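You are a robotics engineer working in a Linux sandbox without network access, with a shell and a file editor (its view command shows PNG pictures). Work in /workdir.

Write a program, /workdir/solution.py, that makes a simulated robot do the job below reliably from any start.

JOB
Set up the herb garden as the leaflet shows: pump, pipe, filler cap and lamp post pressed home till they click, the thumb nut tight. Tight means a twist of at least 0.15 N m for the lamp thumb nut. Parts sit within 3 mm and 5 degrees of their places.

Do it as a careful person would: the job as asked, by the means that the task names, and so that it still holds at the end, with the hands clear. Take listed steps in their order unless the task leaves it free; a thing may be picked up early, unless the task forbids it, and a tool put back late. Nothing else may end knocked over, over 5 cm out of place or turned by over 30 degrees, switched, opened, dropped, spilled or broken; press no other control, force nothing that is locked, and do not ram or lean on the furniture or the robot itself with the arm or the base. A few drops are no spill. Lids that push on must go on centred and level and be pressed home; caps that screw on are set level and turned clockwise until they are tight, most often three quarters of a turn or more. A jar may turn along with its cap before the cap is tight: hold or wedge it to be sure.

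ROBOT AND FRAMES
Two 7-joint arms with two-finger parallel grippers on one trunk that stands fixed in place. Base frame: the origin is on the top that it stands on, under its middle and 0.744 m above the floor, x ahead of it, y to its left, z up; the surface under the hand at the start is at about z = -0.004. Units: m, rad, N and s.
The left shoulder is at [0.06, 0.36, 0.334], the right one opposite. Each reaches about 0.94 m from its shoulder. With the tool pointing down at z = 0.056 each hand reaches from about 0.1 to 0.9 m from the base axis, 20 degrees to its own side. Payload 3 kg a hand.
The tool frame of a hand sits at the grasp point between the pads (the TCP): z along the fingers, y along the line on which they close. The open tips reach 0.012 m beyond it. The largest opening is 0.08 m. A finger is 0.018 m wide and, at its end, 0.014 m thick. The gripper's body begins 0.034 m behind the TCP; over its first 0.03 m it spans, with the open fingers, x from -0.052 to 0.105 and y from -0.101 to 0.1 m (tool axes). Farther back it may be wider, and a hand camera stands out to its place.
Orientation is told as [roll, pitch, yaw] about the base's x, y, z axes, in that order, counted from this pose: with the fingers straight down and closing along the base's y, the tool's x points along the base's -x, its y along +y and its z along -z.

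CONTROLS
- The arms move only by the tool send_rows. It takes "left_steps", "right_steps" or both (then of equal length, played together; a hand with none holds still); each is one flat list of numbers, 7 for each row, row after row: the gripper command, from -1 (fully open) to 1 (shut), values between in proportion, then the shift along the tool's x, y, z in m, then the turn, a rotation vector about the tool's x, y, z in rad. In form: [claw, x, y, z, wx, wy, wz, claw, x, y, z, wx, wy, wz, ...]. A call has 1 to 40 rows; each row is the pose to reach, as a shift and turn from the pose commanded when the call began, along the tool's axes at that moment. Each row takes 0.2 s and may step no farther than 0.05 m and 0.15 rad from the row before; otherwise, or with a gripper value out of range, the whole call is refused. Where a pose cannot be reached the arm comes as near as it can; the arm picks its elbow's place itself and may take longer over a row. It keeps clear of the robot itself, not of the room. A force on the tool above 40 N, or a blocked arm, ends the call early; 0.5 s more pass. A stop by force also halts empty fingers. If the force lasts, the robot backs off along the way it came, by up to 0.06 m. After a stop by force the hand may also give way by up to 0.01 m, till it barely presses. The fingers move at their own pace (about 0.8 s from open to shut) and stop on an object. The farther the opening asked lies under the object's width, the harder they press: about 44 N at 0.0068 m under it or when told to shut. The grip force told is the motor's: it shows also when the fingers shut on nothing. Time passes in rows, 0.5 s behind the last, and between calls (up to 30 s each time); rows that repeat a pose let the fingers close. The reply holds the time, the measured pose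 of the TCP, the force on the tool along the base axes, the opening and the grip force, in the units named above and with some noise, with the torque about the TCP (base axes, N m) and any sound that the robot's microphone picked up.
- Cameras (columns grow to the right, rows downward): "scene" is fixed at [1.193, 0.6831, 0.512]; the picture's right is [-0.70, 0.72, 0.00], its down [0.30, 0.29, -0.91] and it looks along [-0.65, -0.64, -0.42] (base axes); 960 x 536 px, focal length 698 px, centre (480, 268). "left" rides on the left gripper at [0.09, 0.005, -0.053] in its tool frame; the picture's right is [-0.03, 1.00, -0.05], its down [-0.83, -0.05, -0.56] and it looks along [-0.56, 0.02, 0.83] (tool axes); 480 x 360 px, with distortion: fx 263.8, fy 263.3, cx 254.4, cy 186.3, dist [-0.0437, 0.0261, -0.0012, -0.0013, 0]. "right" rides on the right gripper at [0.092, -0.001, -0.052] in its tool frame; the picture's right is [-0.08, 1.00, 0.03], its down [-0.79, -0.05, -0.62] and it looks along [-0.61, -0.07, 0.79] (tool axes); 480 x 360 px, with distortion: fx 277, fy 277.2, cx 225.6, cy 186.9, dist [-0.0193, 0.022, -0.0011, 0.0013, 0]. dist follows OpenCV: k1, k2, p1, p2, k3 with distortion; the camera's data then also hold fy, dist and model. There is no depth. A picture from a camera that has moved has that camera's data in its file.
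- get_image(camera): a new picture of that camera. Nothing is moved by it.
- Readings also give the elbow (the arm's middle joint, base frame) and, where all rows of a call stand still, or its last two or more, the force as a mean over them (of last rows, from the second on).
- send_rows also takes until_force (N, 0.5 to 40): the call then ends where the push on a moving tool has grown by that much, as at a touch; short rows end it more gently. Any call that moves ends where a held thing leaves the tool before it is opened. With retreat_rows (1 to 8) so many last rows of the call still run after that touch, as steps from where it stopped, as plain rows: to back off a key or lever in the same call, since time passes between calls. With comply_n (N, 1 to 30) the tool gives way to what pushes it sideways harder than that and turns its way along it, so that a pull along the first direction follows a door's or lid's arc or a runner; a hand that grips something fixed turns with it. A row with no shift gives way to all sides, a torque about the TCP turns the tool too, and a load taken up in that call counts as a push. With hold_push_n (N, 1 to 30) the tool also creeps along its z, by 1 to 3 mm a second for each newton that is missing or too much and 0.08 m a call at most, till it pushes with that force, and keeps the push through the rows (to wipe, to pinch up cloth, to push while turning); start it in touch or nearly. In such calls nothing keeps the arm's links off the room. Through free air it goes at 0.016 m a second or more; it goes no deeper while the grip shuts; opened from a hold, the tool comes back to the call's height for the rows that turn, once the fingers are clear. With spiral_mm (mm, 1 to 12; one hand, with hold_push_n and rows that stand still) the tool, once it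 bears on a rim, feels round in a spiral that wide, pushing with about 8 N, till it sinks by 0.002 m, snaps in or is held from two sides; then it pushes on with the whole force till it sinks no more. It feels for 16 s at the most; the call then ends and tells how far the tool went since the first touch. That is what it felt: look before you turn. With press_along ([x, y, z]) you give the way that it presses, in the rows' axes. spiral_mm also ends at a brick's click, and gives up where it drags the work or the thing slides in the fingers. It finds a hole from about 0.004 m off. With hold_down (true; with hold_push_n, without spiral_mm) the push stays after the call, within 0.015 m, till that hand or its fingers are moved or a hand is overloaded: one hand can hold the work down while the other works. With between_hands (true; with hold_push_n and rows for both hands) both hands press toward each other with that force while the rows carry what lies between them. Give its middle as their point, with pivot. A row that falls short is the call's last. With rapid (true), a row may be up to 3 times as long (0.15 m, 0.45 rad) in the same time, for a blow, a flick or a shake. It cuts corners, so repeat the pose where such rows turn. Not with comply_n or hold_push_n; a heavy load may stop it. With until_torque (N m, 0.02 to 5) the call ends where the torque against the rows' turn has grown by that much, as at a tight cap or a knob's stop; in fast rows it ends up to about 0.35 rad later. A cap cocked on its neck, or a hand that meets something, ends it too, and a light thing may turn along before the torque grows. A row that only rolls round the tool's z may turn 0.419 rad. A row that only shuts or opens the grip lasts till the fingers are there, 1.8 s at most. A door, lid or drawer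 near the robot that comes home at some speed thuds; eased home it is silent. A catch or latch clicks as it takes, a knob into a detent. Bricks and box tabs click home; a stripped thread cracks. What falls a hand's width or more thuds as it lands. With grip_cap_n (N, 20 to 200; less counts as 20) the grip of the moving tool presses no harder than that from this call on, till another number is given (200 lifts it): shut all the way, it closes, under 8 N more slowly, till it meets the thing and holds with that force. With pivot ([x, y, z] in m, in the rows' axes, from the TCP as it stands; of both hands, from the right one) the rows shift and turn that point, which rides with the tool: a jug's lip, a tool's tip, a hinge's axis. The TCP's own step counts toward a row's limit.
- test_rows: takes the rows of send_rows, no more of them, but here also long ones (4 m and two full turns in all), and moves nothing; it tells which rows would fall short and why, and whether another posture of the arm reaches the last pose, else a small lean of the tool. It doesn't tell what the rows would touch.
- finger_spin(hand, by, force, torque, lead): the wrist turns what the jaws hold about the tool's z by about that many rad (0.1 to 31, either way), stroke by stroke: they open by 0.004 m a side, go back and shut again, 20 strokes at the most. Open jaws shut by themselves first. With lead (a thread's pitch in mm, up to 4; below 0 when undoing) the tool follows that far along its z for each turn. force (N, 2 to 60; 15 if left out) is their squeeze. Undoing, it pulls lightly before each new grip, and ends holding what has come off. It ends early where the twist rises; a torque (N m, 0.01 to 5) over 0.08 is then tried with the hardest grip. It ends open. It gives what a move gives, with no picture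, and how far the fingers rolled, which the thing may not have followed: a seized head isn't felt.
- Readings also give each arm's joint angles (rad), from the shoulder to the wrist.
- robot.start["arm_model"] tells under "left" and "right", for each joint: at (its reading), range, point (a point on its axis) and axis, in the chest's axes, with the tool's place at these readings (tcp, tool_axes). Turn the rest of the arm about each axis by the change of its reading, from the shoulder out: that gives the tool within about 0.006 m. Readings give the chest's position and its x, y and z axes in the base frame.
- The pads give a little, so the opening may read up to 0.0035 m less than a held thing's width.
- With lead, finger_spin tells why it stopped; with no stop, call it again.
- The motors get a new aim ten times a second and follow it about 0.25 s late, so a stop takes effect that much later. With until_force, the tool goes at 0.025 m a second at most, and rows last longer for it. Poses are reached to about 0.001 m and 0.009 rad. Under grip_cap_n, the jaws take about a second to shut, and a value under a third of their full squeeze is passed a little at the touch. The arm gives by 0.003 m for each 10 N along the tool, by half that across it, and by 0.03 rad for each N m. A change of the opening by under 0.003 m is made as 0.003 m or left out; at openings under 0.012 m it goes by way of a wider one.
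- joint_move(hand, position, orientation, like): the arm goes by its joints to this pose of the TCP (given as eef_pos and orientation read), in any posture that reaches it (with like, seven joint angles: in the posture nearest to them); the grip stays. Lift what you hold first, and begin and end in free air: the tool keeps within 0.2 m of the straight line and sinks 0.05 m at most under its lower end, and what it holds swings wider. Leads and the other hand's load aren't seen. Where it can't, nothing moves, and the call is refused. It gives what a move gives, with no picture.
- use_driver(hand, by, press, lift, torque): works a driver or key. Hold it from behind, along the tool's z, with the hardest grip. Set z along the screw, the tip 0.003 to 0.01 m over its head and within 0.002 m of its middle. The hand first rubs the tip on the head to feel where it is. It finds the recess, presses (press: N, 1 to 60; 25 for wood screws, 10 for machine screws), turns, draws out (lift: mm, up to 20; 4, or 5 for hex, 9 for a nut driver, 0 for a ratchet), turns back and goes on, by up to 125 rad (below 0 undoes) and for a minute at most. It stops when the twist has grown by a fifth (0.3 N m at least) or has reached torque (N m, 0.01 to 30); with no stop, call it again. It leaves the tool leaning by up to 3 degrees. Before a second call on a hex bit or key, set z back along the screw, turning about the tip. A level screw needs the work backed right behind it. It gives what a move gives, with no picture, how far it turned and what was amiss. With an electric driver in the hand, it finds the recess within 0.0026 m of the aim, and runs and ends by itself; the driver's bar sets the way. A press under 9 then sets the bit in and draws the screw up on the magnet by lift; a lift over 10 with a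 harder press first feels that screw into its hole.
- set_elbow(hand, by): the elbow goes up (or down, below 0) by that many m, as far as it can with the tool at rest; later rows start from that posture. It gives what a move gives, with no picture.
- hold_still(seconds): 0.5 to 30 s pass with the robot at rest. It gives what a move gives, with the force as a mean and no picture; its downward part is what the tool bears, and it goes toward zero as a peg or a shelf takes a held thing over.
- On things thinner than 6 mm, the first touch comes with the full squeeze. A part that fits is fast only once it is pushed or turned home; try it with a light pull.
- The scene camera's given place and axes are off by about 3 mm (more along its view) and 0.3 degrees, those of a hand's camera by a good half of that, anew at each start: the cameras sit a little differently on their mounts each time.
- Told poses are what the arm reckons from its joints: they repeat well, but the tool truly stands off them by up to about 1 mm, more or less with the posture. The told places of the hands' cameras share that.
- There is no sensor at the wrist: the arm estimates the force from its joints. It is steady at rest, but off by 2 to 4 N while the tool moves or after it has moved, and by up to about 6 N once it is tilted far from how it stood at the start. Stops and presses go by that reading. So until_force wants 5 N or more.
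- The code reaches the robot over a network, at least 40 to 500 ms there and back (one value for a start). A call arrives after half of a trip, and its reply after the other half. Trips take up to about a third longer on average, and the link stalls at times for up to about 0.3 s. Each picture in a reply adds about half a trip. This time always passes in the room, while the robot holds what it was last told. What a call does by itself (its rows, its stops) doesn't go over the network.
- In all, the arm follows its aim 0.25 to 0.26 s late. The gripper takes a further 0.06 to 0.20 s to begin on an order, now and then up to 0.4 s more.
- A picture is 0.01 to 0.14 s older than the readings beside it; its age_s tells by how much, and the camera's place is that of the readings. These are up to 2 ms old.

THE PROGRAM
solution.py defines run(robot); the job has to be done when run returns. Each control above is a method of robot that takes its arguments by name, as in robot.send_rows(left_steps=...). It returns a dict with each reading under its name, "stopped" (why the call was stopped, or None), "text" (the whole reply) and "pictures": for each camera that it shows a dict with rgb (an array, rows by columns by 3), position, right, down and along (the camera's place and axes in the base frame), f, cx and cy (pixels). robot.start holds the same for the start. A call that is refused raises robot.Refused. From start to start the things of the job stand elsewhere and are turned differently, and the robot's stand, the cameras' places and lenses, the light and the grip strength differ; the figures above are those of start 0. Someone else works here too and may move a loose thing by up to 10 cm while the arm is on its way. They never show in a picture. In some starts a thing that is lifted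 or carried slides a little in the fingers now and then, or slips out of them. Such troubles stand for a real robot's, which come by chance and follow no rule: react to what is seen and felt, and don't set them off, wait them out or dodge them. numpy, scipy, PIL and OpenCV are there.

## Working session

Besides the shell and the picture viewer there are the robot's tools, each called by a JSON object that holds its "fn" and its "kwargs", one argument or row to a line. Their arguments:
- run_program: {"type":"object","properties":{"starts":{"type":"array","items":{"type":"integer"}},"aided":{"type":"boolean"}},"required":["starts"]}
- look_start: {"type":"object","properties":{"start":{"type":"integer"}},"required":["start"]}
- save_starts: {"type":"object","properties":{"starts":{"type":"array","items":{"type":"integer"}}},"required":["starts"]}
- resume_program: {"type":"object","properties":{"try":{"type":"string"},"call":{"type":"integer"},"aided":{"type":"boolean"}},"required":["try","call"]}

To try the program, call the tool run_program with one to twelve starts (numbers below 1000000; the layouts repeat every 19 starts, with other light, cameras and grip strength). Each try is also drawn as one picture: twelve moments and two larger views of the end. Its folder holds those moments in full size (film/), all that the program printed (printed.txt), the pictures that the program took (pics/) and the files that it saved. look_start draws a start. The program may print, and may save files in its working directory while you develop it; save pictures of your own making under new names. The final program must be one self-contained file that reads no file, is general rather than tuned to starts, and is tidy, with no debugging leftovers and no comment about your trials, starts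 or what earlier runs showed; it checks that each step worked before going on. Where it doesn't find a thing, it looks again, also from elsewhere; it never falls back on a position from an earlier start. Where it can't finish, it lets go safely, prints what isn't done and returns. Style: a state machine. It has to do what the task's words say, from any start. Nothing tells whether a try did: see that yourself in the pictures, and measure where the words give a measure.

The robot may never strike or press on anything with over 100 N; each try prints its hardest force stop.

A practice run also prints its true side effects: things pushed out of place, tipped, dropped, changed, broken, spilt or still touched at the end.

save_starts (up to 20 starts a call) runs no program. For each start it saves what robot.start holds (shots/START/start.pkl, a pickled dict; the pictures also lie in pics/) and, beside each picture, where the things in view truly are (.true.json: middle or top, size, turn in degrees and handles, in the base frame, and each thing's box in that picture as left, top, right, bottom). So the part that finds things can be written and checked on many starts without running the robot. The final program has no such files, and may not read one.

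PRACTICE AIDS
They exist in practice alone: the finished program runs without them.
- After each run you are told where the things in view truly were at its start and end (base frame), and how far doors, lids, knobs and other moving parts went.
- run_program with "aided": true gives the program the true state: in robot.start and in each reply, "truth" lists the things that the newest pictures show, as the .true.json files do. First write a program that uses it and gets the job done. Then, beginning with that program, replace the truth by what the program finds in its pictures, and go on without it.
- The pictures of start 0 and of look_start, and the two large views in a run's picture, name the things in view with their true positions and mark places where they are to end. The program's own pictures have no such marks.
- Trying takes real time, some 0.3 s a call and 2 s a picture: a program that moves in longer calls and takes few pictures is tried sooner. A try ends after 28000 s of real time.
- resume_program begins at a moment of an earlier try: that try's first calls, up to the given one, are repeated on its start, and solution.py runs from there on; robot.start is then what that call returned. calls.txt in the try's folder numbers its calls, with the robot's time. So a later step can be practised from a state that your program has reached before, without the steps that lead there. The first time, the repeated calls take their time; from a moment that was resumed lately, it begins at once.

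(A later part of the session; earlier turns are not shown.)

```bash
cd /workdir; cat src/d_bench.py src/e_arm.py
```

```text
# --------------------------------------------------------------------------
# The bench: where everything is
# --------------------------------------------------------------------------

KIT = {"tank": 1, "leaflet": 1, "deck": 1, "lamp": 1, "post": 1, "pump": 1, "pipe": 1,
       "pot": 4, "plug": 4, "dome": 4, "cap": 1, "gauge": 1, "nut": 1, "stand": 1}
WORK_AREA = (0.12, -0.72), (0.92, 0.70)
TRAY_FLOOR, TRAY_RIM = 4 * MM, 10 * MM
PERCHES = (10, 25, 45, LEDGE + DECK_THICK)  # other heights at which a fallen part is looked for (mm)


def believed(kind, score):
    """Long edges can match by chance. The glossy pipe has weak ones, but a colour of its own."""
    return score > {"tank": 0.48, "deck": 0.45, "pipe": 0.22}.get(kind, 0.36)


def overlap(a, b):
    """Whether two things claim the same room."""
    if {a.kind, b.kind} == {"gauge", "stand"}:
        return False
    for one, other in ((a, b), (b, a)):
        core = 0.7 * one.skin()[::len(one.shape.skin) // 40 + 1] + 0.3 * one.middle
        local = other.into(core)
        inside = [(local @ normals.T < offsets + 2).all(1) for normals, offsets in other.shape.solids]
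        if np.any(inside, 0).mean() > 0.2:
            return True
    return False


def find_tank_and_deck(plan):
    """The deck tells the kit's size, and the tank the table's height."""
    def best(kind, sizes, spread):
        guesses = [thing for size in sizes for ground in (-0.014, -0.004, 0.006)
                   for thing in plan.search(Thing(kind, Pose(EZ * ground), size), 1)]
        guesses.sort(key=lambda thing: -thing.score)
        return best_fit(guesses[:4], plan.views, [.01, .01, .01, 0, 0, .1, spread], coloured=True)

    deck = best("deck", (0.91, 0.955, 1.0, 1.045, 1.09), 0.03)
    tank = best("tank", [deck.size], 0)
    if min(deck.score, tank.score) < 0.5:
        raise Trouble("the tank and the deck are not to be seen")
    return tank, deck


class Bench:
    """The kit's size, the table's height, the trays and all things found so far."""

    def __init__(self):
        self.size, self.table = None, None
        self.things = []
        self.rims, self.tray_spots = np.zeros((0, 3)), np.zeros((0, 2))

    def all(self, kind, fitted=None):
        return [t for t in self.things if t.kind == kind and fitted in (None, t.fitted)]

    @property
    def tank(self):
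        return self.all("tank")[0]

    def missing(self):
        return collections.Counter(KIT) - collections.Counter(thing.kind for thing in self.besides(None))

    def besides(self, thing):
        return [t for t in self.things if t is not thing and not t.doubted]

    def set_up(self, tank, deck):
        self.size, self.table = deck.size, tank.pose.p[2]
        self.things = [tank, deck]
        self.note_openings(tank)

    def note_openings(self, thing):
        for kind, place in OPENINGS.get(thing.kind, ()):
            self.things.append(Thing(kind, Pose(thing.out(place), thing.pose.R), thing.size))
            self.things[-1].fitted = True

    def settle(self, thing, views, others, height=2 * MM):
        """Fits a thing that rests somewhere; one that lies may also slope."""
        lean = (0.05 if thing.fallen else 0.02) * (thing.pose.tilt > 0.02)
        reach = 15 * MM if thing.kind == "leaflet" else 5 * MM
        return fit(thing, views, [.01, .01, height, lean, lean, .1, 0], reach, others, coloured=True)

    def likeliest_rest(self, thing, views, others):
        """Tries the other ways, heights and slopes in which a thing could rest on the same spot."""
        def merit(guess):
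            on_narrow_side = guess.kind in SYMMETRY and abs(guess.pose.R[2, 0]) > 0.7
            afloat = guess.fallen and ramp(np.abs(self.table + floors - guess.foot).min(), 1 * MM, 4 * MM)
            return guess.score - 0.05 * on_narrow_side - 0.1 * afloat

        def best(guesses, margin=0.03):
            rival = max((self.settle(guess, views, others) for guess in guesses), key=merit)
            return rival if merit(rival) > merit(thing) + margin else thing

        ways = rests(thing.kind, thing.fallen)
        floors = np.array([0, TRAY_FLOOR, (LEDGE + DECK_THICK) * self.size * MM])
        if len(ways) > 1:
            x, y = thing.middle[:2]
            level = thing.pose.R[:, 0 if abs(thing.pose.R[2, 2]) > 0.7 else 2]
            yaws = math.atan2(level[1], level[0]) + np.arange(4) * math.pi / 2
            thing = best(resting(thing, rest, x, y, thing.foot, yaw) for rest in ways
                         for yaw in yaws[:4 if thing.kind in SYMMETRY or abs(rest[2, 2]) < 0.9 else 1])
        for slope in (0.4, 0.2, 0.1) * thing.fallen:
            thing = best(thing.at(thing.pose.shifted(aside)) for aside in circle(6) * 4 * MM)
            sloped = [thing.at(thing.pose.turned(rot(axis * slope), thing.middle)) for axis in circle(6)]
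            thing = best(sloped, 0.12 * thing.score)
        if thing.score < 0.6:
            thing = best(thing.at(thing.pose.shifted(EZ * (self.table + level - thing.foot)))
                         for level in (0, TRAY_FLOOR, TRAY_RIM))
        return thing

    def doubt(self, views):
        """Marks the loose things that these views should show but do not."""
        for thing in self.things:
            if thing.fitted or thing.kind == "leaflet":
                continue
            others = self.besides(thing)
            probe = thing.skin()[::len(thing.shape.skin) // 30 + 1]
            showing = [view for view in views if norm(view.pose.p - thing.middle) < 0.45
                       and view.sees(probe, None, others).mean() > 0.7]
            if showing:
                credit = 1 if thing.kind in SYMMETRY else 1.4  # a round thing hardly matches by chance
                thing.doubted = not (
                    believed(thing.kind, evidence(thing, showing, others))
                    or credit * evidence(thing, showing, others, coloured=False) > 0.8
                    or believed(thing.kind, credit * self.settle(thing, showing, others).score))

    def search(self, plan, wanted, fallen=False):
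        """Looks for so many things of each kind."""
        known, finds = self.besides(None), []
        for kind in wanted:
            model = Thing(kind, Pose(), 1.0 if kind == "leaflet" else self.size,
                          fallen=fallen and kind in {**RESTS, **FALLS})
            grounds = [self.table + (0 if kind in ("leaflet", "tank") else TRAY_FLOOR / 2)]
            if model.fallen:
                grounds += [self.table + height * self.size * MM for height in PERCHES]
            for rest, ground in itertools.product(rests(kind, fallen), grounds):
                for guess in plan.search(resting(model, rest, 0, 0, ground), KIT[kind] + 2):
                    if guess.score > 0.05 and not any(overlap(guess, thing) for thing in known):
                        finds.append(self.settle(guess, plan.views, known))
        finds.sort(key=lambda thing: -thing.score)
        if fallen:  # a first fit may miss a fallen part's slope
            finds[:6] = [self.likeliest_rest(find, plan.views, known) for find in finds[:6]]
        for find in sorted(finds, key=lambda thing: -thing.score):
            known = self.besides(None)
            if not wanted[find.kind] or find.score < 0.12 or any(overlap(find, thing) for thing in known):
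                continue
            find = self.likeliest_rest(find, plan.views, known)
            if believed(find.kind, find.score):
                wanted[find.kind] -= 1
                self.note(find)

    def note(self, find):
        """A find takes the place of the nearest doubted thing of its kind."""
        stale = [thing for thing in self.all(find.kind) if thing.doubted]
        if stale:
            thing = min(stale, key=lambda t: norm(t.middle - find.middle))
            self.move(thing, find.pose)
            thing.fallen |= find.fallen
        else:
            self.things.append(find)

    def move(self, thing, pose):
        """Notes a thing's new pose; the tank carries the fitted parts along."""
        change = pose @ thing.pose.inv()
        for rider in self.things:
            if rider.fitted and thing.kind == "tank":
                rider.pose = change @ rider.pose
        thing.pose, thing.doubted = pose, False

    def trace_trays(self, views):
        """Finds the trays where grey meets the table's warm colour. Their rims run on behind the parts."""
        loose = [thing for thing in self.things if thing.kind not in ("tank", "leaflet") and not thing.fitted]
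        floors = self.table + TRAY_FLOOR, self.all("deck")[0].foot, np.median([thing.foot for thing in loose])
        self.table = np.median(floors) - TRAY_FLOOR
        cell = 2 * MM
        xs, ys = (np.arange(low, high, cell) for low, high in zip(*WORK_AREA))
        grid = np.stack(np.meshgrid(xs, ys, [self.table + TRAY_RIM], indexing="ij"), -1)[:, :, 0]
        votes = np.zeros(grid.shape[:2], np.float32)
        for view in views:
            red, _, blue = cv2.split(view.rgb.astype(np.float32) / view.white)
            vote = 1 - 2 * ramp((red - blue) / (red + blue + 20), 0.03, 0.13)
            for thing in self.things:
                hull = cv2.convexHull(view.project(thing.skin()).astype(np.int32))
                cv2.fillConvexPoly(vote, hull, 0)
                cv2.polylines(vote, [hull], True, 0, 7)
            votes += sample(vote * view.unblocked(), view.project(grid))
        grey, wood = (cv2.morphologyEx((sign * votes > 0.5).astype(np.uint8), cv2.MORPH_OPEN, np.ones((2, 2)))
                      for sign in (1, -1))
        to_wood, to_edge = (cell * cv2.distanceTransform(mask, cv2.DIST_L2, 3) for mask in (1 - wood, grey))
        covered, outlines = grey.copy(), np.zeros_like(grey)
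        for thing in loose:
            footprint = ((thing.skin()[:, :2] - WORK_AREA[0]) / cell)[:, ::-1].astype(np.int32)
            cv2.polylines(covered, [cv2.convexHull(footprint)], True, 1, 12)
        count, labels = cv2.connectedComponents(covered * (1 - wood), connectivity=4)
        for label in range(1, count):
            cells = np.argwhere((labels == label) & (grey > 0))[:, ::-1].astype(np.int32)
            if len(cells) * cell ** 2 > 0.002:
                centre, sides, angle = cv2.minAreaRect(cells)
                corners = cv2.boxPoints((centre, np.subtract(sides, 2).tolist(), angle))
                cv2.polylines(outlines, [corners.round().astype(np.int32)], True, 1, 2)
        self.rims = grid[np.where(np.abs(votes) > 0.5, (grey > 0) & (to_wood < 7 * MM), outlines > 0)]
        central = np.abs(grid[..., :2] - (0.53, 0)) < (0.2, 0.5)
        inner = ((to_wood > 35 * MM) & (to_edge > 4 * MM) & central.all(-1))[::6, ::6]
        self.tray_spots = grid[::6, ::6][inner][:, :2]

    def free_spots(self, nearest):
        """The roomiest spots on the trays, given a search tree of the obstacles."""
        chosen = []
        for spot in self.tray_spots[np.argsort(-nearest.query(self.tray_spots)[0])]:
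            if len(chosen) < 16 and all(norm(spot - other) > 0.04 for other in chosen):
                chosen.append(spot)
        return chosen

    def obstacles(self, *without):
        """The highest points of everything on the bench, a few mm apart."""
        points = np.vstack([t.skin() for t in self.things if t not in without] + [self.rims])
        points = points[np.argsort(-points[:, 2])]
        _, highest = np.unique(np.round(points[:, :2] / (3 * MM)) @ (1, 1e4), return_index=True)
        return points[highest]


# --------------------------------------------------------------------------
# One arm
# --------------------------------------------------------------------------

WIDE_OPEN = 0.08
TIPS = 12 * MM
CLEAR, AMPLE = 20 * MM, 30 * MM  # gaps to the things on the bench
UPPER_ARM, FOREARM, WRIST_OFFSET, WRIST_TO_TOOL = 0.3266, 0.3928, 0.088, 0.21


def room(tool, opening, points, load=None, closing=False):
    """How far each piece of the hand, its load or the way of its closing fingers stays from the points."""
    half = opening / MM / 2
    inner = 0 if closing else half
    boxes = list(HAND_BOXES)
    for thick, end in ((15, TIPS / MM), (22, -6), (27, -15)):
        outer = half + thick
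        boxes += [((-10, inner, -36), (10, outer, end)), ((-10, -outer, -36), (10, -inner, end))]
    boxes = np.array(boxes) * MM
    if load:
        boxes = np.vstack([boxes, [[load.skin().min(0), load.skin().max(0)]]])
    local = tool.into(points[np.abs(points[:, :2] - tool.p[:2]).max(1) < 0.24]).astype(np.float32)
    gaps = np.full(len(boxes), AMPLE)
    for index, (low, high) in enumerate(boxes):
        near = local[local[:, 2] < high[2] + AMPLE]
        gap = np.maximum(np.maximum(low - near, near - high), 0)
        if not load and high[2] == TIPS:
            gap[:, 2] *= 3  # the tips feel their way down, so they need less room below
        gaps[index] = math.sqrt((gap ** 2).sum(1).min(initial=AMPLE ** 2))
    return gaps


def eased(steps):
    """Shares of a way of so many full steps, with a gentle start and end."""
    count = int(steps) + 3
    speeds = np.minimum(np.minimum(np.arange(1, count + 1), np.arange(count, 0, -1)), 3)
    return np.cumsum(speeds) / speeds.sum()


class Arm:
    """Moves, grips and looks with one hand. Its load is a thing placed in the tool frame."""

    def __init__(self, robot, side):
        self.robot, self.side = robot, side
        self.sign = 1 if side == "left" else -1
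        self.shoulder = np.array([0.06, 0.36 * self.sign, 0.334])
        self.home = Pose((0.44, 0.58 * self.sign, 0.31), downward(0))
        self.claw, self.load = -1.0, None
        self.snaps, self.clicks = 0, 0  # catches heard to take, and those less the ones heard to pop
        self.read(robot.start)
        self.aim, self.aim_trust, self.easy_joints = self.pose, 1, self.joints
        self.mount = self.pose.inv() @ camera_pose(robot.start["pictures"][side])
        self.true_mount, self.white, self.gain = self.mount, np.ones(3, np.float32), 1.0

    def read(self, reply):
        key = self.side + "_"
        axes = Rotation.from_euler("xyz", reply[key + "orientation"]).as_matrix() @ FINGERS_DOWN
        self.pose = Pose(reply[key + "eef_pos"], axes)
        self.width, self.squeeze = reply[key + "gripper_width"], reply[key + "grip_force"]
        self.joints, self.elbow = reply[key + "joint angles"], reply[key + "elbow"]
        heard = str(reply.get("heard"))
        self.snaps += heard.count("snap")
        self.clicks += heard.count("snap") - heard.count("pop")
        return reply

    # Seeing

    def picture(self):
        return self.robot.get_image(camera=self.side)["pictures"][self.side]

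    def view(self, picture):
        view = View(picture, self.gain)
        tool = view.pose @ self.mount.inv()
        view.pose, view.white = tool @ self.true_mount, self.white
        view.tool = tool
        view.blockers = [Thing("fingers", tool, 1, fingers_shape(self.width))]
        if self.load:
            view.blockers.append(self.load.at(tool @ self.load.pose))
        return view

    def look(self):
        return self.view(self.picture())

    def watch(self, other):
        """A view in which the other arm's hand blocks the sight too."""
        view = self.look()
        view.blockers += [Thing("hand", other.pose, 1),
                          Thing("fingers", other.pose, 1, fingers_shape(other.width))]
        return view

    def calibrate(self, pictures):
        """Brightens a dim camera, and finds its true place and its white from the open fingers."""
        stack = np.array([picture["rgb"] for picture in pictures])
        self.gain = float(np.clip(240 / np.percentile(stack.mean(-1), 98), 1, 5))
        view = View({**pictures[0], "rgb": stack.mean(0)}, self.gain)
        view.pose = self.mount
        shape, fits = fingers_shape(WIDE_OPEN), []
        shape.solids = []
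        for offset in sorted(itertools.product(np.linspace(-5, 5, 5) * MM, repeat=3), key=norm):
            fits.append(fit(Thing("fingers", Pose(offset), 1, shape), [view], [.003] * 3 + [0] * 4, 3 * MM))
            if len(fits) >= 7 and max(f.score for f in fits) > 0.72:
                break
        fingers = max(fits, key=lambda f: f.score)
        if fingers.score > 0.55:
            spots = fingers.out(np.vstack([points for _, points in shape.spots]))
            white = np.median(sample(view.rgb.astype(np.float32), view.project(spots)[None])[0], 0)
            self.true_mount, self.white = self.mount.shifted(-fingers.pose.p), white / white.mean()

    def calibrate_tilt(self, tank, pictures):
        """Tilts the camera about the fingers till two pictures from opposite sides agree on the tank."""
        views = [self.view(picture) for picture in pictures]
        first, second = (fit(tank, [view], [.003, .003, 0, 0, 0, .02, 0], 3 * MM) for view in views)
        error = (first.pose.p - second.pose.p) / 2 @ views[0].tool.R
        if min(first.score, second.score) > 0.6 and norm(error) < 3.5 * MM:
            rim = views[0].tool.into(tank.out(EZ * RIM))
            self.true_mount = self.true_mount.turned(between(rim + error, rim), np.zeros(3))

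    # Reach

    def polar(self, tool):
        """Bearing, radius, height, lean (two numbers) and the wrist's twist from its middle."""
        x, y, _ = tool.p - self.shoulder
        bearing = math.atan2(y, x)
        axes = rot(-EZ * bearing) @ tool.R
        lean = between(-EZ, axes[:, 2])
        twist = wrap(Pose(R=lean.T @ axes).yaw + self.sign * math.pi / 4)
        return np.r_[bearing, math.hypot(x, y), tool.p[2], rotvec(lean)[:2], twist]

    def from_polar(self, polar):
        bearing, radius, height, lean_x, lean_y, twist = polar
        turn = rot(EZ * bearing)
        place = self.shoulder * (1, 1, 0) + turn @ (radius, 0, height)
        return Pose(place, turn @ rot((lean_x, lean_y, 0)) @ downward(twist - self.sign * math.pi / 4))

    def forearm(self, tool):
        """The forearm with the elbow up: z from the wrist to the elbow, y to the side where it bulges."""
        flange, along = tool.back(WRIST_TO_TOOL).p, tool.R[:, 2]
        hinge = unit(np.cross(along, (flange - self.shoulder) * (1, 1, 0)))
        wrist = flange - WRIST_OFFSET * np.cross(hinge, along)
        stretch, inward = norm(self.shoulder - wrist), unit(self.shoulder - wrist)
        rise = math.acos(min((FOREARM ** 2 + stretch ** 2 - UPPER_ARM ** 2) / (2 * FOREARM * stretch), 1))
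        side = unit(np.cross(EZ, inward))
        upward = rot(-side * rise) @ inward
        return Pose(wrist, np.c_[np.cross(side, upward), side, upward])

    def forearm_room(self, tool, points):
        forearm = self.forearm(tool)
        x, y, z = forearm.into(points[points[:, 2] > forearm.p[2] - 0.1]).T
        radial, sideways = np.hypot(x, np.minimum(z, 0)) - 0.065, np.maximum(y - 0.135, -0.065 - y)
        return np.hypot(np.maximum(radial, 0), np.maximum(sideways, 0)).min(initial=AMPLE)

    def stretch(self, tool):
        return norm(self.forearm(tool).p - self.shoulder)

    def sag(self):
        """How far the elbow stands under its highest place."""
        highest = self.forearm(self.pose).out(EZ * FOREARM)[2]
        return float(highest - self.elbow[2]) if self.pose.R[2, 2] < -0.85 else 0.0

    def strain(self, tool, obstacles):
        """The cost of a pose that is near the arm's limits, near the other arm or tight for the forearm."""
        stretch, twist = self.stretch(tool), abs(self.polar(tool)[5])
        across, gap = -self.sign * tool.p[1], self.forearm_room(tool, obstacles)
        bent_back = -tool.R[:, 2] @ self.forearm(tool).R[:, 0]
        if not 0.16 < stretch < 0.712 or twist > 2.8 or bent_back > 0.28 or across > 0.32 or gap < 5 * MM:
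            return math.inf
        return (6 * ramp(stretch, 0.24, 0.16) ** 2 + 4 * ramp(stretch, 0.66, 0.712) ** 2
                + 3 * ramp(twist, 2.3, 2.8) ** 2 + 0.1 * twist + 2 * max(stretch - 0.4, 0)
                + 4 * ramp(bent_back, 0.1, 0.28) + 10 * ramp(across, 0.12, 0.32) + 10 * ramp(gap, AMPLE, 0))

    def reaches(self, *poses):
        start, end = self.polar(self.aim), self.polar(poses[0])
        way = [self.from_polar(start + share * (end - start)) for share in np.linspace(0.2, 1, 5)]
        reply = self.robot.test_rows(**self.rows(way + list(poses[1:])))
        return "every row is in reach" in reply["text"]

    # Moving

    def rows(self, poses):
        numbers, turn = [], np.zeros(3)
        for pose in poses:
            step = self.aim.inv() @ pose
            short = rotvec(step.R)
            turn = min((short, short - 2 * math.pi * unit(short)), key=lambda way: norm(way - turn))
            numbers += [float(number) for number in (self.claw, *step.p, *turn)]
        return {self.side + "_steps": numbers}

    def send(self, poses, **options):
        """Plays rows and keeps track of the commanded pose, from which the next ones count."""
        reply = self.read(self.robot.send_rows(**self.rows(poses), **options))
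        if reply["stopped"] or "hold_push_n" in options or norm(poses[-1].p - self.pose.p) > 3 * MM:
            self.aim, self.aim_trust = self.pose, 0
        elif poses[-1] is not self.aim:
            self.aim_trust = min(self.aim_trust + 1, 4)
            self.aim = poses[-1].towards(self.pose, 0 if "until_force" in options else 1 / self.aim_trust)
        if self.load and (self.width < 3 * MM or self.squeeze < 0.5):
            kind, self.load = self.load.kind, None
            raise Trouble(f"the {kind} has slipped out")
        return reply

    def follow(self, poses):
        """Moves through free air."""
        for first in range(0, len(poses), 40):
            part = poses[first:first + 40]
            stopped = self.send(part, rapid=True)["stopped"]
            if stopped or norm(self.pose.p - part[-1].p) > 0.012:
                raise Trouble(f"the {self.side} hand fell short: {stopped or 'out of reach'}")

    def move(self, goal):
        """Goes straight to a pose."""
        steps = max(norm(goal.p - self.aim.p) / 0.04, self.aim.angle_to(goal) / 0.15)
        self.follow([self.aim.towards(goal, share) for share in eased(steps)])

    def rise(self, height):
        self.move(self.aim.shifted(EZ * height))

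    def draw_back(self):
        """Leaves the work, toward the shoulder if the arm is too stretched for the straight way."""
        try:
            self.move(self.aim.shifted(EZ * 0.07) if self.load else self.aim.back(0.07))
        except Trouble:
            self.move(self.aim.shifted(0.04 * EZ + 0.04 * unit(self.shoulder - self.aim.p)))

    def travel(self, goal, obstacles):
        """Goes up, across at a height that is clear of the obstacles, and down to a pose."""
        if self.sag() > 0.08 and self.aim.p[2] < 0.3 and norm((goal.p - self.aim.p)[:2]) > 0.07:
            self.rise(0.33 - self.aim.p[2])
        self.lift_elbow()
        start, end = self.polar(self.aim), self.polar(goal)
        for height in max(start[2], end[2]) + np.arange(0, 0.4, 0.015):
            up, over = self.raised(start, height), self.raised(end, height)
            way = map(self.from_polar, np.linspace(up, over, 2 * int(self.length(up, over)) + 2))
            if all(room(tool, self.width, obstacles, self.load).min() > CLEAR
                   and self.forearm_room(tool, obstacles) > CLEAR for tool in way):
                break
        legs = [(a, b) for a, b in ((start, up), (up, over), (over, end)) if self.length(a, b) > 0.01]
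        self.follow([self.from_polar(a + share * (b - a)) for a, b in legs
                     for share in eased(self.length(a, b))] or [goal])

    def raised(self, polar, height):
        """A polar pose at another height, drawn in if the arm is too short for it there."""
        polar = np.r_[polar[:2], height, polar[3:]]
        polar[1] -= 1.2 * max(self.stretch(self.from_polar(polar)) - 0.712, 0)
        return polar

    def lift_elbow(self):
        """Undoes a sagging or wound-up posture."""
        if max(map(abs, self.joints[:3])) > 2.3 and self.pose.p[2] > 0.3:
            self.joint_move(self.home.shifted(EZ * 0.12), self.easy_joints)
        if self.sag() > (0.03 if self.pose.R[2, 2] < -0.95 else 0.08):
            self.read(self.robot.set_elbow(hand=self.side, by=self.sag()))
            self.aim_trust = 0

    def length(self, a, b):
        """The rows that it takes from one polar pose to another."""
        change = b - a
        way = norm((change[0] * max(a[1], b[1]), change[1], change[2]))
        turn = norm((change[3], change[4], change[0] + change[5]))
        return max(way / 0.08, turn / 0.3) * (1.4 if self.load else 1)

    def feel(self, goal, step=4 * MM, force=6):
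        """Goes straight toward a pose and tells whether it touched something on the way."""
        count = min(int(norm(goal.p - self.aim.p) / step) + 1, 40)
        way = [self.aim.towards(goal, (row + 1) / count) for row in range(count)]
        reply = self.send(way, until_force=force)
        touched = "force" in (reply["stopped"] or "")
        too_far = "out of reach" in reply["text"] and norm(self.pose.p - goal.p) > 3 * MM
        if not touched and (reply["stopped"] or too_far):
            raise Trouble(f"the {self.side} hand fell short: {reply['stopped'] or 'out of reach'}")
        return touched

    def press(self, force):
        """Pushes straight down with a force, and eases off again."""
        self.feel(self.pose.shifted(-EZ * (force / 2 + 10) * MM), 1 * MM, force)

    def bear_down(self, force):
        """Keeps pushing down with a force, feeling round a little, till it sinks no more."""
        down = [float(number) for number in -self.pose.R[2]]
        self.send([self.aim] * 5, hold_push_n=force, spiral_mm=1, press_along=down)
        self.relax()

    def relax(self):
        """Makes the measured pose the commanded one."""
        self.joint_move(self.pose, self.joints)

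    def joint_move(self, goal, like):
        turn = Rotation.from_matrix(goal.R @ FINGERS_DOWN).as_euler("xyz")
        try:
            self.read(self.robot.joint_move(hand=self.side, position=goal.p.tolist(),
                                            orientation=turn.tolist(), like=like))
            self.aim, self.aim_trust = goal, 4
        except self.robot.Refused:
            self.aim, self.aim_trust = self.pose, 0

    # Gripping

    def set_opening(self, opening):
        """Takes effect with the next move."""
        self.claw = 1 - 2 * min(opening, WIDE_OPEN) / WIDE_OPEN

    def shut(self, force, opening=0.0):
        self.set_opening(opening)
        self.send([self.aim] * 2, grip_cap_n=force)

    def screw(self, angle, torque):
        """Turns what is between the fingers. Tells how far, and whether the torque was reached."""
        self.load = None
        reply = self.read(self.robot.finger_spin(hand=self.side, by=float(angle), torque=torque,
                                                 lead=math.copysign(THREAD_PITCH, angle)))
        self.set_opening(self.width)
        self.relax()
        return math.copysign(reply["fingers rolled"], angle), "torque asked" in (reply["stopped"] or "")

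    def let_go(self, extra=9 * MM):
        self.set_opening(self.width + extra)
        self.load = None
        self.send([self.aim] * 2)
```

```bash
cd /workdir; cat src/f_grips.py; sed -n 1,330p src/g_job.py
```

```text
# --------------------------------------------------------------------------
# Grips
# --------------------------------------------------------------------------

# A grip's style tells what it is good for: to fit the part, to pass it to the other hand,
# to right it, or only to shift it.
Grip = collections.namedtuple("Grip", "pose width style cost")
Choice = collections.namedtuple("Choice", "cost arm grip tool opening use")

# From above: where the fingertips come (x, y, z), and the width across x and across y.
# None: it cannot be taken that way. A single width: it is round there.
TOP_HOLDS = {
    "pump": ((0, 0, PUMP_TOP + 0.3), 9.2), "pipe": ((0, 0, 29), 11.6),
    "deck": ((0, 17.3, 10), (None, 9.5)), "pot": ((0, 0, 43.6), 37.8),
    "plug": ((0, 0, 48.5), 25.8), "dome": ((0, 0, 17), 47.2),
    "cap": ((0, 0, 11.5), 34.2), "gauge": ((0, 0, 62.5), 24.4),
    "post": ((0, 0, SHOULDER + 1), (14.3, 12.2)), "lamp": ((0, -30, 3), (24.4, None)),
    "nut": ((0, 0, 4.5), 27.6),
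}

# The same from below, for a part that lies upside down.
FOOT_HOLDS = {
    "deck": ((0, -22.3, 9), (26.5, None)), "pot": ((0, 0, 16), 32.2), "plug": ((0, 0, 14), 23.6),
    "dome": ((0, 0, 16), 47.2), "cap": ((0, 0, 17.5), 34.2), "lamp": ((0, -62, 14), (24.4, None)),
    "nut": ((0, 0, 12.5), 27.6),
}

# From the side: the heights at which the fingers may close, the best first, with the widths there.
SIDE_HOLDS = {
    "pump": [(17, (44.8, 36.8))],
    "pipe": [(6, 19.2), (30, 11.6)],
    "post": [(z, (22.4, 16.3)) for z in (90, 110, 70, 130, 50, 143, 30, 10, 158)] + [(178, (14.3, 12.2))],
    "pot": [(18, 33.6), (8, 32.2)],
    "plug": [(24, 24.3), (12, 23.8), (48, 25.4)],
    "gauge": [(38, 17.2), (20, 17.2), (64, 24.4)],
    "dome": [(24, 47.2)], "cap": [(15, 34.2)], "nut": [(9, 27.6)],
}

# A squat part on its side drops onto its foot when it is put down turned by this much.
RIGHTING = {"dome": 0.95, "cap": 0.75, "nut": 0.7}

PITCHES = (0, 0.25, -0.25, 0.5, -0.5)
GENTLE, FIRM = 20, 200
SQUEEZE = collections.defaultdict(lambda: FIRM, pot=GENTLE, dome=GENTLE, gauge=GENTLE)
SPONGE_PINCH = 7 * MM
# How much the fingers open to let go. The sponge can cling to a pad till its pot strips it off.
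RELEASE = collections.defaultdict(lambda: 6.5 * MM, plug=28 * MM)


def spins(width):
    """The turns about a part's z that the fingers may have, each with the width then."""
    if np.isscalar(width):
        return [(angle, width) for angle in np.arange(24) * math.pi / 12]
    return [(k * math.pi / 2, width[1 - k % 2]) for k in range(4) if width[1 - k % 2]]


def grips_of(part, pitches):
    if 0.7 < part.pose.tilt < 2.5:
        return side_grips(part, pitches)
    return end_grips(part, pitches, "top" if part.pose.tilt < 1 else "foot")


def end_grips(part, pitches, end):
    holds, facing = (TOP_HOLDS, UPRIGHT) if end == "top" else (FOOT_HOLDS, OVERTURNED)
    tips, widths = holds.get(part.kind, (None, (None, None)))
    for (spin, width), pitch in itertools.product(spins(widths), pitches):
        if part.kind == "lamp" and math.sin(spin) > 0:
            continue  # its bar would blind the camera
        lift = TIPS * math.cos(pitch) + 9 * MM * abs(math.sin(pitch))
        pose = Pose(np.array(tips) * part.size * MM, facing) @ Pose(EZ * lift, downward(spin, pitch))
        style = "fit" if end == "top" else "shift" if pitch else "pass"
        yield Grip(pose, width * part.size * MM, style, 8 * abs(pitch))


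def side_grips(part, pitches):
    """Grips on a lying part. With the camera toward its foot, the other hand can take its top."""
    scale, down = part.size * MM, -part.pose.R[2]
    across = unit(np.cross(EZ, down))
    for rank, (height, widths) in enumerate(SIDE_HOLDS.get(part.kind, ())):
        closing, width, flat = across, widths, not np.isscalar(widths)
        if flat:
            closing, width = across.round(), widths[np.abs(across).argmax()]
        free_top = TOP_HOLDS[part.kind][0][2] - height > 20
        for sign, pitch in itertools.product((1, -1), pitches):
            style = "pass" if sign > 0 and free_top else "shift"
            if part.kind in RIGHTING and sign < 0 and not pitch:
                style = "right"
            for pose, cost in depths(part, EZ * height * scale, sign * closing, pitch, -4 * MM * flat):
                yield Grip(pose, width * scale, style, cost + rank / 2)
    length = part.shape.bounds[1, 2] * scale
    if length < 0.066:
        for sign, aside, pitch in itertools.product((1, -1), (0, -4 * MM, 4 * MM, -7 * MM, 7 * MM), pitches):
            for pose, cost in depths(part, EZ * length / 2 + aside * across, sign * EZ, pitch, -2 * MM):
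                yield Grip(pose, length, "shift", cost + 3 + abs(aside) / MM)


def depths(part, centre, closing, pitch, least):
    """A grip at several depths, with their costs. The tips come at least so far under its centre."""
    camera = unit(np.cross(closing, -part.pose.R[2]))
    centred = Pose(centre, np.c_[camera, closing, np.cross(camera, closing)] @ rot(EY * pitch))
    tips = TIPS * math.cos(pitch) + 9 * MM * abs(math.sin(pitch))
    least += 6 * MM * abs(pitch)
    deepest = min(part.pose.out(centre)[2] - part.foot - 1 * MM, tips)
    for under in np.arange(deepest, least, -max(1 * MM, (deepest - least) / 10)):
        yield (centred.shifted(part.pose.R[2] * (tips - under)),
               8 * abs(pitch) + 20 * ramp(under - least, 8 * MM, 0) ** 2)


def lowest_of_hand(tool):
    boxes = np.array(HAND_BOXES) * MM * tool.R[2]
    return tool.p[2] + boxes.min(1).sum(1).min()


def crowding(tool, opening, obstacles, closing=False):
    """The cost of a pose that leaves the hand little room."""
    gaps = room(tool, opening, obstacles, closing=closing)
    if gaps.min() < 0.5 * MM or gaps[:len(HAND_BOXES)].min() < 2 * MM:
        return math.inf
    return 5 * (ramp(gaps, 8 * MM, 0) ** 2).sum()


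def seated_poses(kind, seat):
    """All poses in which a part looks the same in its seat."""
    period = SYMMETRY.get(kind, math.pi / 12)
    return [seat @ Pose(R=rot(EZ * angle)) for angle in np.arange(0, 6.2, period)]


# --------------------------------------------------------------------------
# The job
# --------------------------------------------------------------------------

# The leaflet's steps: the part, what takes it, how high its foot comes in that, how deep
# it goes in, and how far short of that its catch or thread stops it (mm).
Step = collections.namedtuple("Step", "kind host foot depth catch")
STEPS = [
    Step("pump", "bay", 0, 11, 2.2),
    Step("pipe", "pump", PUMP_TOP, 9.4, 3),
    Step("deck", "tank", LEDGE, 20, 0),
    Step("pot", "pot hole", -38.9, 39.4, 0),
    Step("plug", "pot", 4.5, 45.5, 0),
    Step("dome", "pot", 41.2, 23, 0),
    Step("cap", "cap hole", -9, 9, 2.5),
    Step("gauge", "gauge hole", -56, 56, 0),
    Step("post", "socket", -35.1, 35.1, 2.5),
    Step("lamp", "post", SHOULDER, STUD_TOP - SHOULDER, 0),
    Step("nut", "lamp", COLLAR - 1.2, STUD_TOP - SHOULDER - COLLAR + 1.2, 6.2),
]
CLICKING = ("pump", "pipe", "cap", "post")

# Where each hand looks from to cover its half of the bench: x, y to its own side, pitch.
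SURVEY_STOPS = [(0.45, 0.42, 0.45), (0.68, 0.42, 0.35), (0.68, 0.14, 0.35), (0.48, 0.12, 0.45),
                (0.42, 0.25, 0.75)]

PECKS = np.vstack([np.zeros(3), 1.2 * circle(6), 2.4 * circle(9)]) * MM  # where a seat is felt for

PATIENCE = 10  # how often a state may come up for one part
HOPELESS = 200  # the cost of a part that cannot be taken
NUT_TRAVEL = 28  # the least that the nut turns on its way down
NUT_TORQUES = (0.25, 0.19)  # the second is for fingers that slip before the first
LAMP_LEAD = 0.02  # the lamp is set so far anticlockwise, as the nut drags it along
LAMP_ASKEW = 0.045  # beyond this angle it is turned back
LAMP_TOLERANCE = math.radians(5)


class State(enum.Enum):
    SURVEY = "survey"
    SEEK = "seek"
    CHOOSE = "choose"
    APPROACH = "approach"
    GRASP = "grasp"
    HAND_OVER = "hand_over"
    SET_ASIDE = "set_aside"
    CARRY = "carry"
    INSERT = "insert"
    PRESS = "press"
    TIGHTEN = "tighten"
    CHECK = "check"
    INSPECT = "inspect"
    ALIGN = "align"
    RECOVER = "recover"
    GIVE_UP = "give_up"
    FINISH = "finish"
    END = "end"


class Job:
    """The state machine. Each state is a method that returns the next state."""

    def __init__(self, robot):
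        self.robot = robot
        self.arms = [Arm(robot, side) for side in SIDES]
        self.bench = Bench()
        self.state = State.SURVEY
        self.todo, self.done = [step for step in STEPS for _ in range(KIT[step.kind])], []
        self.pictures = {}  # of the newest survey, by arm
        self.alignments, self.straight = 0, False  # of the lamp
        # The work in hand: what goes where, how it is held and what for, and the tool's pose once it sits.
        self.arm, self.part, self.host = self.arms[0], None, None
        self.choice, self.purpose, self.seated = None, None, None
        # What has been tried for this part: states, grips that failed, and things that were set aside.
        self.visits, self.failures, self.cleared = collections.Counter(), [], []

    def run(self):
        while self.state is not State.END:
            if self.visits[self.state] >= PATIENCE:
                self.state = State.GIVE_UP
            self.visits[self.state] += 1
            try:
                self.state = getattr(self, self.state.value)()
            except (Trouble, self.robot.Refused, *BAD_DATA) as trouble:
                print(f"Trouble in {self.state.name}: {trouble}")
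                self.state = self.after_trouble()

    @property
    def step(self):
        return self.todo[0]

    @property
    def other(self):
        return self.arms[self.arm is self.arms[0]]

    def seat(self, host):
        """Where the step's part is to come on a host."""
        axis = EZ if host.kind == "lamp" else host.pose.R[:, 2]  # the loose lamp droops on its post
        place = host.pose.p + axis * self.step.foot * host.size * MM
        if host.kind == "pot":  # half of the pot's play in its hole is made up for
            offsets = [(hole.pose.p - place) * (1, 1, 0) for hole in self.bench.all("pot hole")]
            place += min(offsets, key=norm) / 2
        lead = rot(EZ * LAMP_LEAD * (self.step.kind == "lamp"))
        return Pose(place, self.bench.tank.pose.R @ lead)

    def park(self, arm):
        if norm(arm.pose.p - arm.home.p) > 0.02:
            arm.travel(arm.home, self.bench.obstacles())

    def use(self, arm):
        self.arm = arm
        self.park(self.other)

    def lost(self):
        """How many things of each kind have to be found."""
        held = collections.Counter(arm.load.kind for arm in self.arms if arm.load)
        return self.bench.missing() - held

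    def is_in_seat(self, part, host):
        x, y, z = part.pose.p - self.seat(host).p
        return math.hypot(x, y) < 3 * MM and z < (self.step.catch + 2.5) * MM and part.pose.tilt < 0.09

    def shortfall(self):
        """How far the part in the fingers stands above its seat."""
        return self.arm.pose.p[2] - self.seated.p[2]

    def lamp_error(self):
        return wrap(self.bench.all("lamp")[0].pose.yaw - self.bench.tank.pose.yaw)

    def leave(self, pose):
        self.part.pose = pose
        self.bench.things.append(self.part)
        self.arm.rise(0.05)

    def tick_off(self):
        how = "is tight" if self.step.kind == "nut" else "is in place"
        if self.step.kind in CLICKING:
            how = "is pressed home, but no click was heard" if self.arm.clicks < 0 else "has clicked home"
        print(f"The {self.step.kind} {how}")
        self.done.append((self.todo.pop(0), self.host))
        self.visits, self.failures, self.cleared = collections.Counter(), [], []

    def lower(self, seated, force):
        """Goes down gently past the mouth of the seat and onto its bottom."""
        mouth, beyond = self.step.depth * self.bench.size, 1 if self.step.kind == "plug" else 5
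        for height, pace in np.array([(mouth - 6, 1.5), (7, 3), (-beyond, 1.5)]) * MM:
            if self.shortfall() > height + 1 * MM and self.arm.feel(seated.shifted(EZ * height), pace, force):
                break

    # Transitions that several states share

    def after_trouble(self):
        if self.state is State.FINISH:
            return State.END
        if self.state is State.GIVE_UP:
            return State.GIVE_UP if self.visits[State.GIVE_UP] < 3 else State.FINISH
        if self.choice:
            self.failures.append(self.choice.tool)
        return State.RECOVER

    def resume(self):
        """The state in which to go on after a look at the bench."""
        holders = [arm for arm in self.arms if arm.load]
        if not holders:
            return State.CHOOSE
        self.use(holders[0])
        would_topple = self.part.kind == "post" and self.purpose is State.CARRY
        return State.SET_ASIDE if self.visits[self.purpose] % 3 == 2 and not would_topple else self.purpose

    def fasten(self):
        """The state that follows once a part is in its seat."""
        if self.step.kind == "nut":
            return State.TIGHTEN
        return State.PRESS if self.arm.clicks < 0 else State.CHECK

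    # States

    def survey(self):
        """Looks over the whole bench with both hands."""
        bench, self.pictures = self.bench, {arm: [] for arm in self.arms}
        for arm in self.arms:
            self.use(arm)
            if not arm.load:
                arm.set_opening(WIDE_OPEN)
            for x, y, pitch in SURVEY_STOPS:
                yaw = arm.sign * (0, 0, 0.5, -0.7, -1.3)[self.visits[State.SURVEY] % 5]
                arm.travel(Pose((x, y * arm.sign, 0.31), downward(yaw, pitch)), bench.obstacles())
                self.pictures[arm].append(arm.picture())
        if not bench.size:
            self.calibrate()
            plan = self.plan()
            bench.search(plan, bench.missing())
            bench.trace_trays(plan.views)
        else:
            bench.doubt(self.plan().views)
        return State.SEEK if self.lost() else self.resume()

    def seek(self):
        """Looks over the garden too, for parts that were moved or have fallen, perhaps into their seat."""
        bench = self.bench
        for arm in reversed(self.arms):
            for aside in (0, 0.12 * arm.sign):
                self.look_both_ways(arm, bench.tank.pose.p + aside * EY, bench.obstacles())
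        plan = self.plan()
        if self.host and self.lost()[self.step.kind]:
            part = Thing(self.step.kind, self.seat(self.host), bench.size, fallen=True)
            guesses = [part.at(part.pose.shifted(EZ * high)) for high in (0, self.step.catch * MM)]
            part = best_fit(guesses, plan.views, [.001, .001, .001, .02, .02, .02, 0], 2 * MM,
                            bench.besides(None), coloured=True)
            if part.score > 0.5:
                bench.note(part)
        bench.search(plan, self.lost(), fallen=True)
        return self.resume()

    def choose(self):
        """Takes the easiest part of the step next; parts and seats are paired from right to left."""
        if not self.todo:
            return State.INSPECT
        parts = sorted(self.bench.all(self.step.kind, False), key=lambda part: part.middle[1])
        parts = [part for part in parts if not part.doubted] or parts
        parts = [part for part in parts if part.foot > self.bench.table + 2 * TRAY_RIM] or parts
        if not parts:
            raise Trouble(f"no {self.step.kind} is to be seen")
        hosts = [host for host in self.bench.all(self.step.host) if (self.step, host) not in self.done]
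        hosts.sort(key=lambda host: host.pose.p[1])
        begun = [pair for pair in itertools.product(parts, hosts) if self.is_in_seat(*pair)]
        costs = {pair: self.difficulty(*pair) for pair in begun or zip(parts, hosts)}
        self.part, self.host = min(costs, key=costs.get)
        if min(costs.values()) == HOPELESS:
            self.part, self.host = self.blocker(self.part, self.host), None
        return State.APPROACH

    def approach(self):
        """Looks at the part from afar and from near, as it may have been moved, and suits the grip to it."""
        part, bench, views = self.part, self.bench, []
        unsure = len(rests(part.kind, part.fallen)) > 1
        for distance in (0.15, 0.05, 0.05):
            choices = self.choices(part, self.host, self.choice if views else None)
            if not choices or views and choices[0].cost > self.choice.cost + 12:
                return State.CHOOSE
            self.choice = self.reachable(choices)
            viewpoint = self.choice.tool.back(distance)
            if not views and (unsure or not self.arm.reaches(viewpoint)):
                viewpoint = self.lookout(part.middle)  # which way it lies is told best from above
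            self.arm.set_opening(max(self.choice.opening, 0 if views else 0.06))
            self.arm.travel(viewpoint, bench.obstacles())
            views.append(self.arm.look())
            if not self.review(views[-1], part):
                return State.CHOOSE
            seen = bench.settle(part, views, bench.besides(part), 0.3 * MM if len(views) == 1 else 1 * MM)
            if unsure and len(views) > 1:
                seen = bench.likeliest_rest(seen, views, bench.besides(part))
            before, part.pose = part.pose, min(seated_poses(part.kind, seen.pose), key=part.pose.angle_to)
            if part.pose.angle_to(before) > 0.4:
                return State.CHOOSE
            if len(views) > 1 and norm(part.pose.p - before.p) < 3 * MM:
                break
        return State.GRASP

    def grasp(self):
        arm, part, grip = self.arm, self.part, self.choice.grip
        shallower = min(len(self.failures), 2) * MM * (grip.style == "fit")  # to clear a flange
        tool = (part.pose @ grip.pose).back(shallower)
        arm.move(tool.back(0.035))
        if arm.feel(tool):
            short = norm(arm.pose.p - tool.p)
            if short > 5 * MM:
                raise Trouble(f"the fingers met something above the {part.kind}")
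            arm.move(arm.pose.back(1 * MM))
        self.take(arm, part, grip)
        self.bench.things.remove(part)
        self.purpose = self.choice.use
        if self.host and self.is_in_seat(part, self.host):
            self.seated = arm.pose.shifted(EZ * (self.seat(self.host).p - part.pose.p))
            return self.fasten()
        arm.rise(0.05)
        return self.purpose

    def hand_over(self):
        """One hand holds a part out beside the garden, and the other takes it by its top."""
        giver, taker = self.arm, self.other
        obstacles = self.bench.obstacles()
        grips = list(end_grips(giver.load, [0], "top"))
        pitch = -math.acos((giver.load.pose @ grips[0].pose).R[2, 2].clip(-1, 1)) / 2
        place = Pose((0.52, np.clip(self.bench.tank.pose.p[1] + 0.2 * giver.sign, -0.24, 0.24), 0.34))
        bearing = np.mean([arm.polar(place)[0] for arm in self.arms])
        meeting, facing = (Pose(place.p, downward(bearing - arm.sign * math.pi / 2, pitch))
                           for arm in (taker, giver))
        offers = {grip: meeting @ (giver.load.pose @ grip.pose).inv() for grip in grips}
        fingers = fingers_shape(giver.width).skin * MM
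        grip = min(offers, key=lambda grip: facing.angle_to(offers[grip])
                   + crowding(giver.load.pose @ grip.pose, grip.width, fingers))
        giver.travel(offers[grip], obstacles)
        part = giver.load.at(giver.pose @ giver.load.pose)
        taker.set_opening(0.06)
        taker.travel((part.pose @ grip.pose).back(0.13), obstacles)
        views = []
        for distance, aside in ((0.09, 0.0), (0.04, 0.03)):
            taker.move(part.pose @ grip.pose @ Pose((aside, 0, -distance)))
            views.append(taker.watch(giver))
            part = fit(part, views, [.002, .002, .002, .01, .05, .01, 0], holder=giver.pose)
        if not believed(part.kind, part.score):
            raise Trouble(f"the {part.kind} is not where the fingers took it")
        taker.set_opening(grip.width + 0.016)
        taker.move((part.pose @ grip.pose).back(0.03))
        taker.feel(part.pose @ grip.pose)
        self.take(taker, part, grip)
        self.part.pose, self.purpose = Pose((*self.part.middle[:2], self.part.foot)), State.CARRY
        giver.let_go(0.02)
        giver.move(giver.pose.back(0.1))
        self.use(taker)
        return State.CARRY

    def set_aside(self):
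        """Puts the part down where it can be taken better, or is out of the way."""
        arm, tool = self.arm, self.aside_tool()
        arm.travel(tool.shifted(EZ * 0.02), self.bench.obstacles())
        arm.feel(tool.shifted(-EZ * (0.5 if self.part.kind == "plug" else 5) * MM), 1.5 * MM)
        pose = arm.pose @ arm.load.pose
        if self.choice.grip.style == "right":
            pose = resting(self.part, UPRIGHT, *pose.p[:2], self.bench.table + TRAY_FLOOR).pose
        arm.let_go(RELEASE[self.part.kind])
        self.leave(pose)
        self.cleared.append(self.part)
        return State.CHOOSE

    def carry(self):
        """Brings the part over its seat, and measures both from two heights."""
        arm, step, bench = self.arm, self.step, self.bench
        obstacles = bench.obstacles()
        _, turn = self.best_seating(arm, arm.load, arm.width, self.host, obstacles)
```

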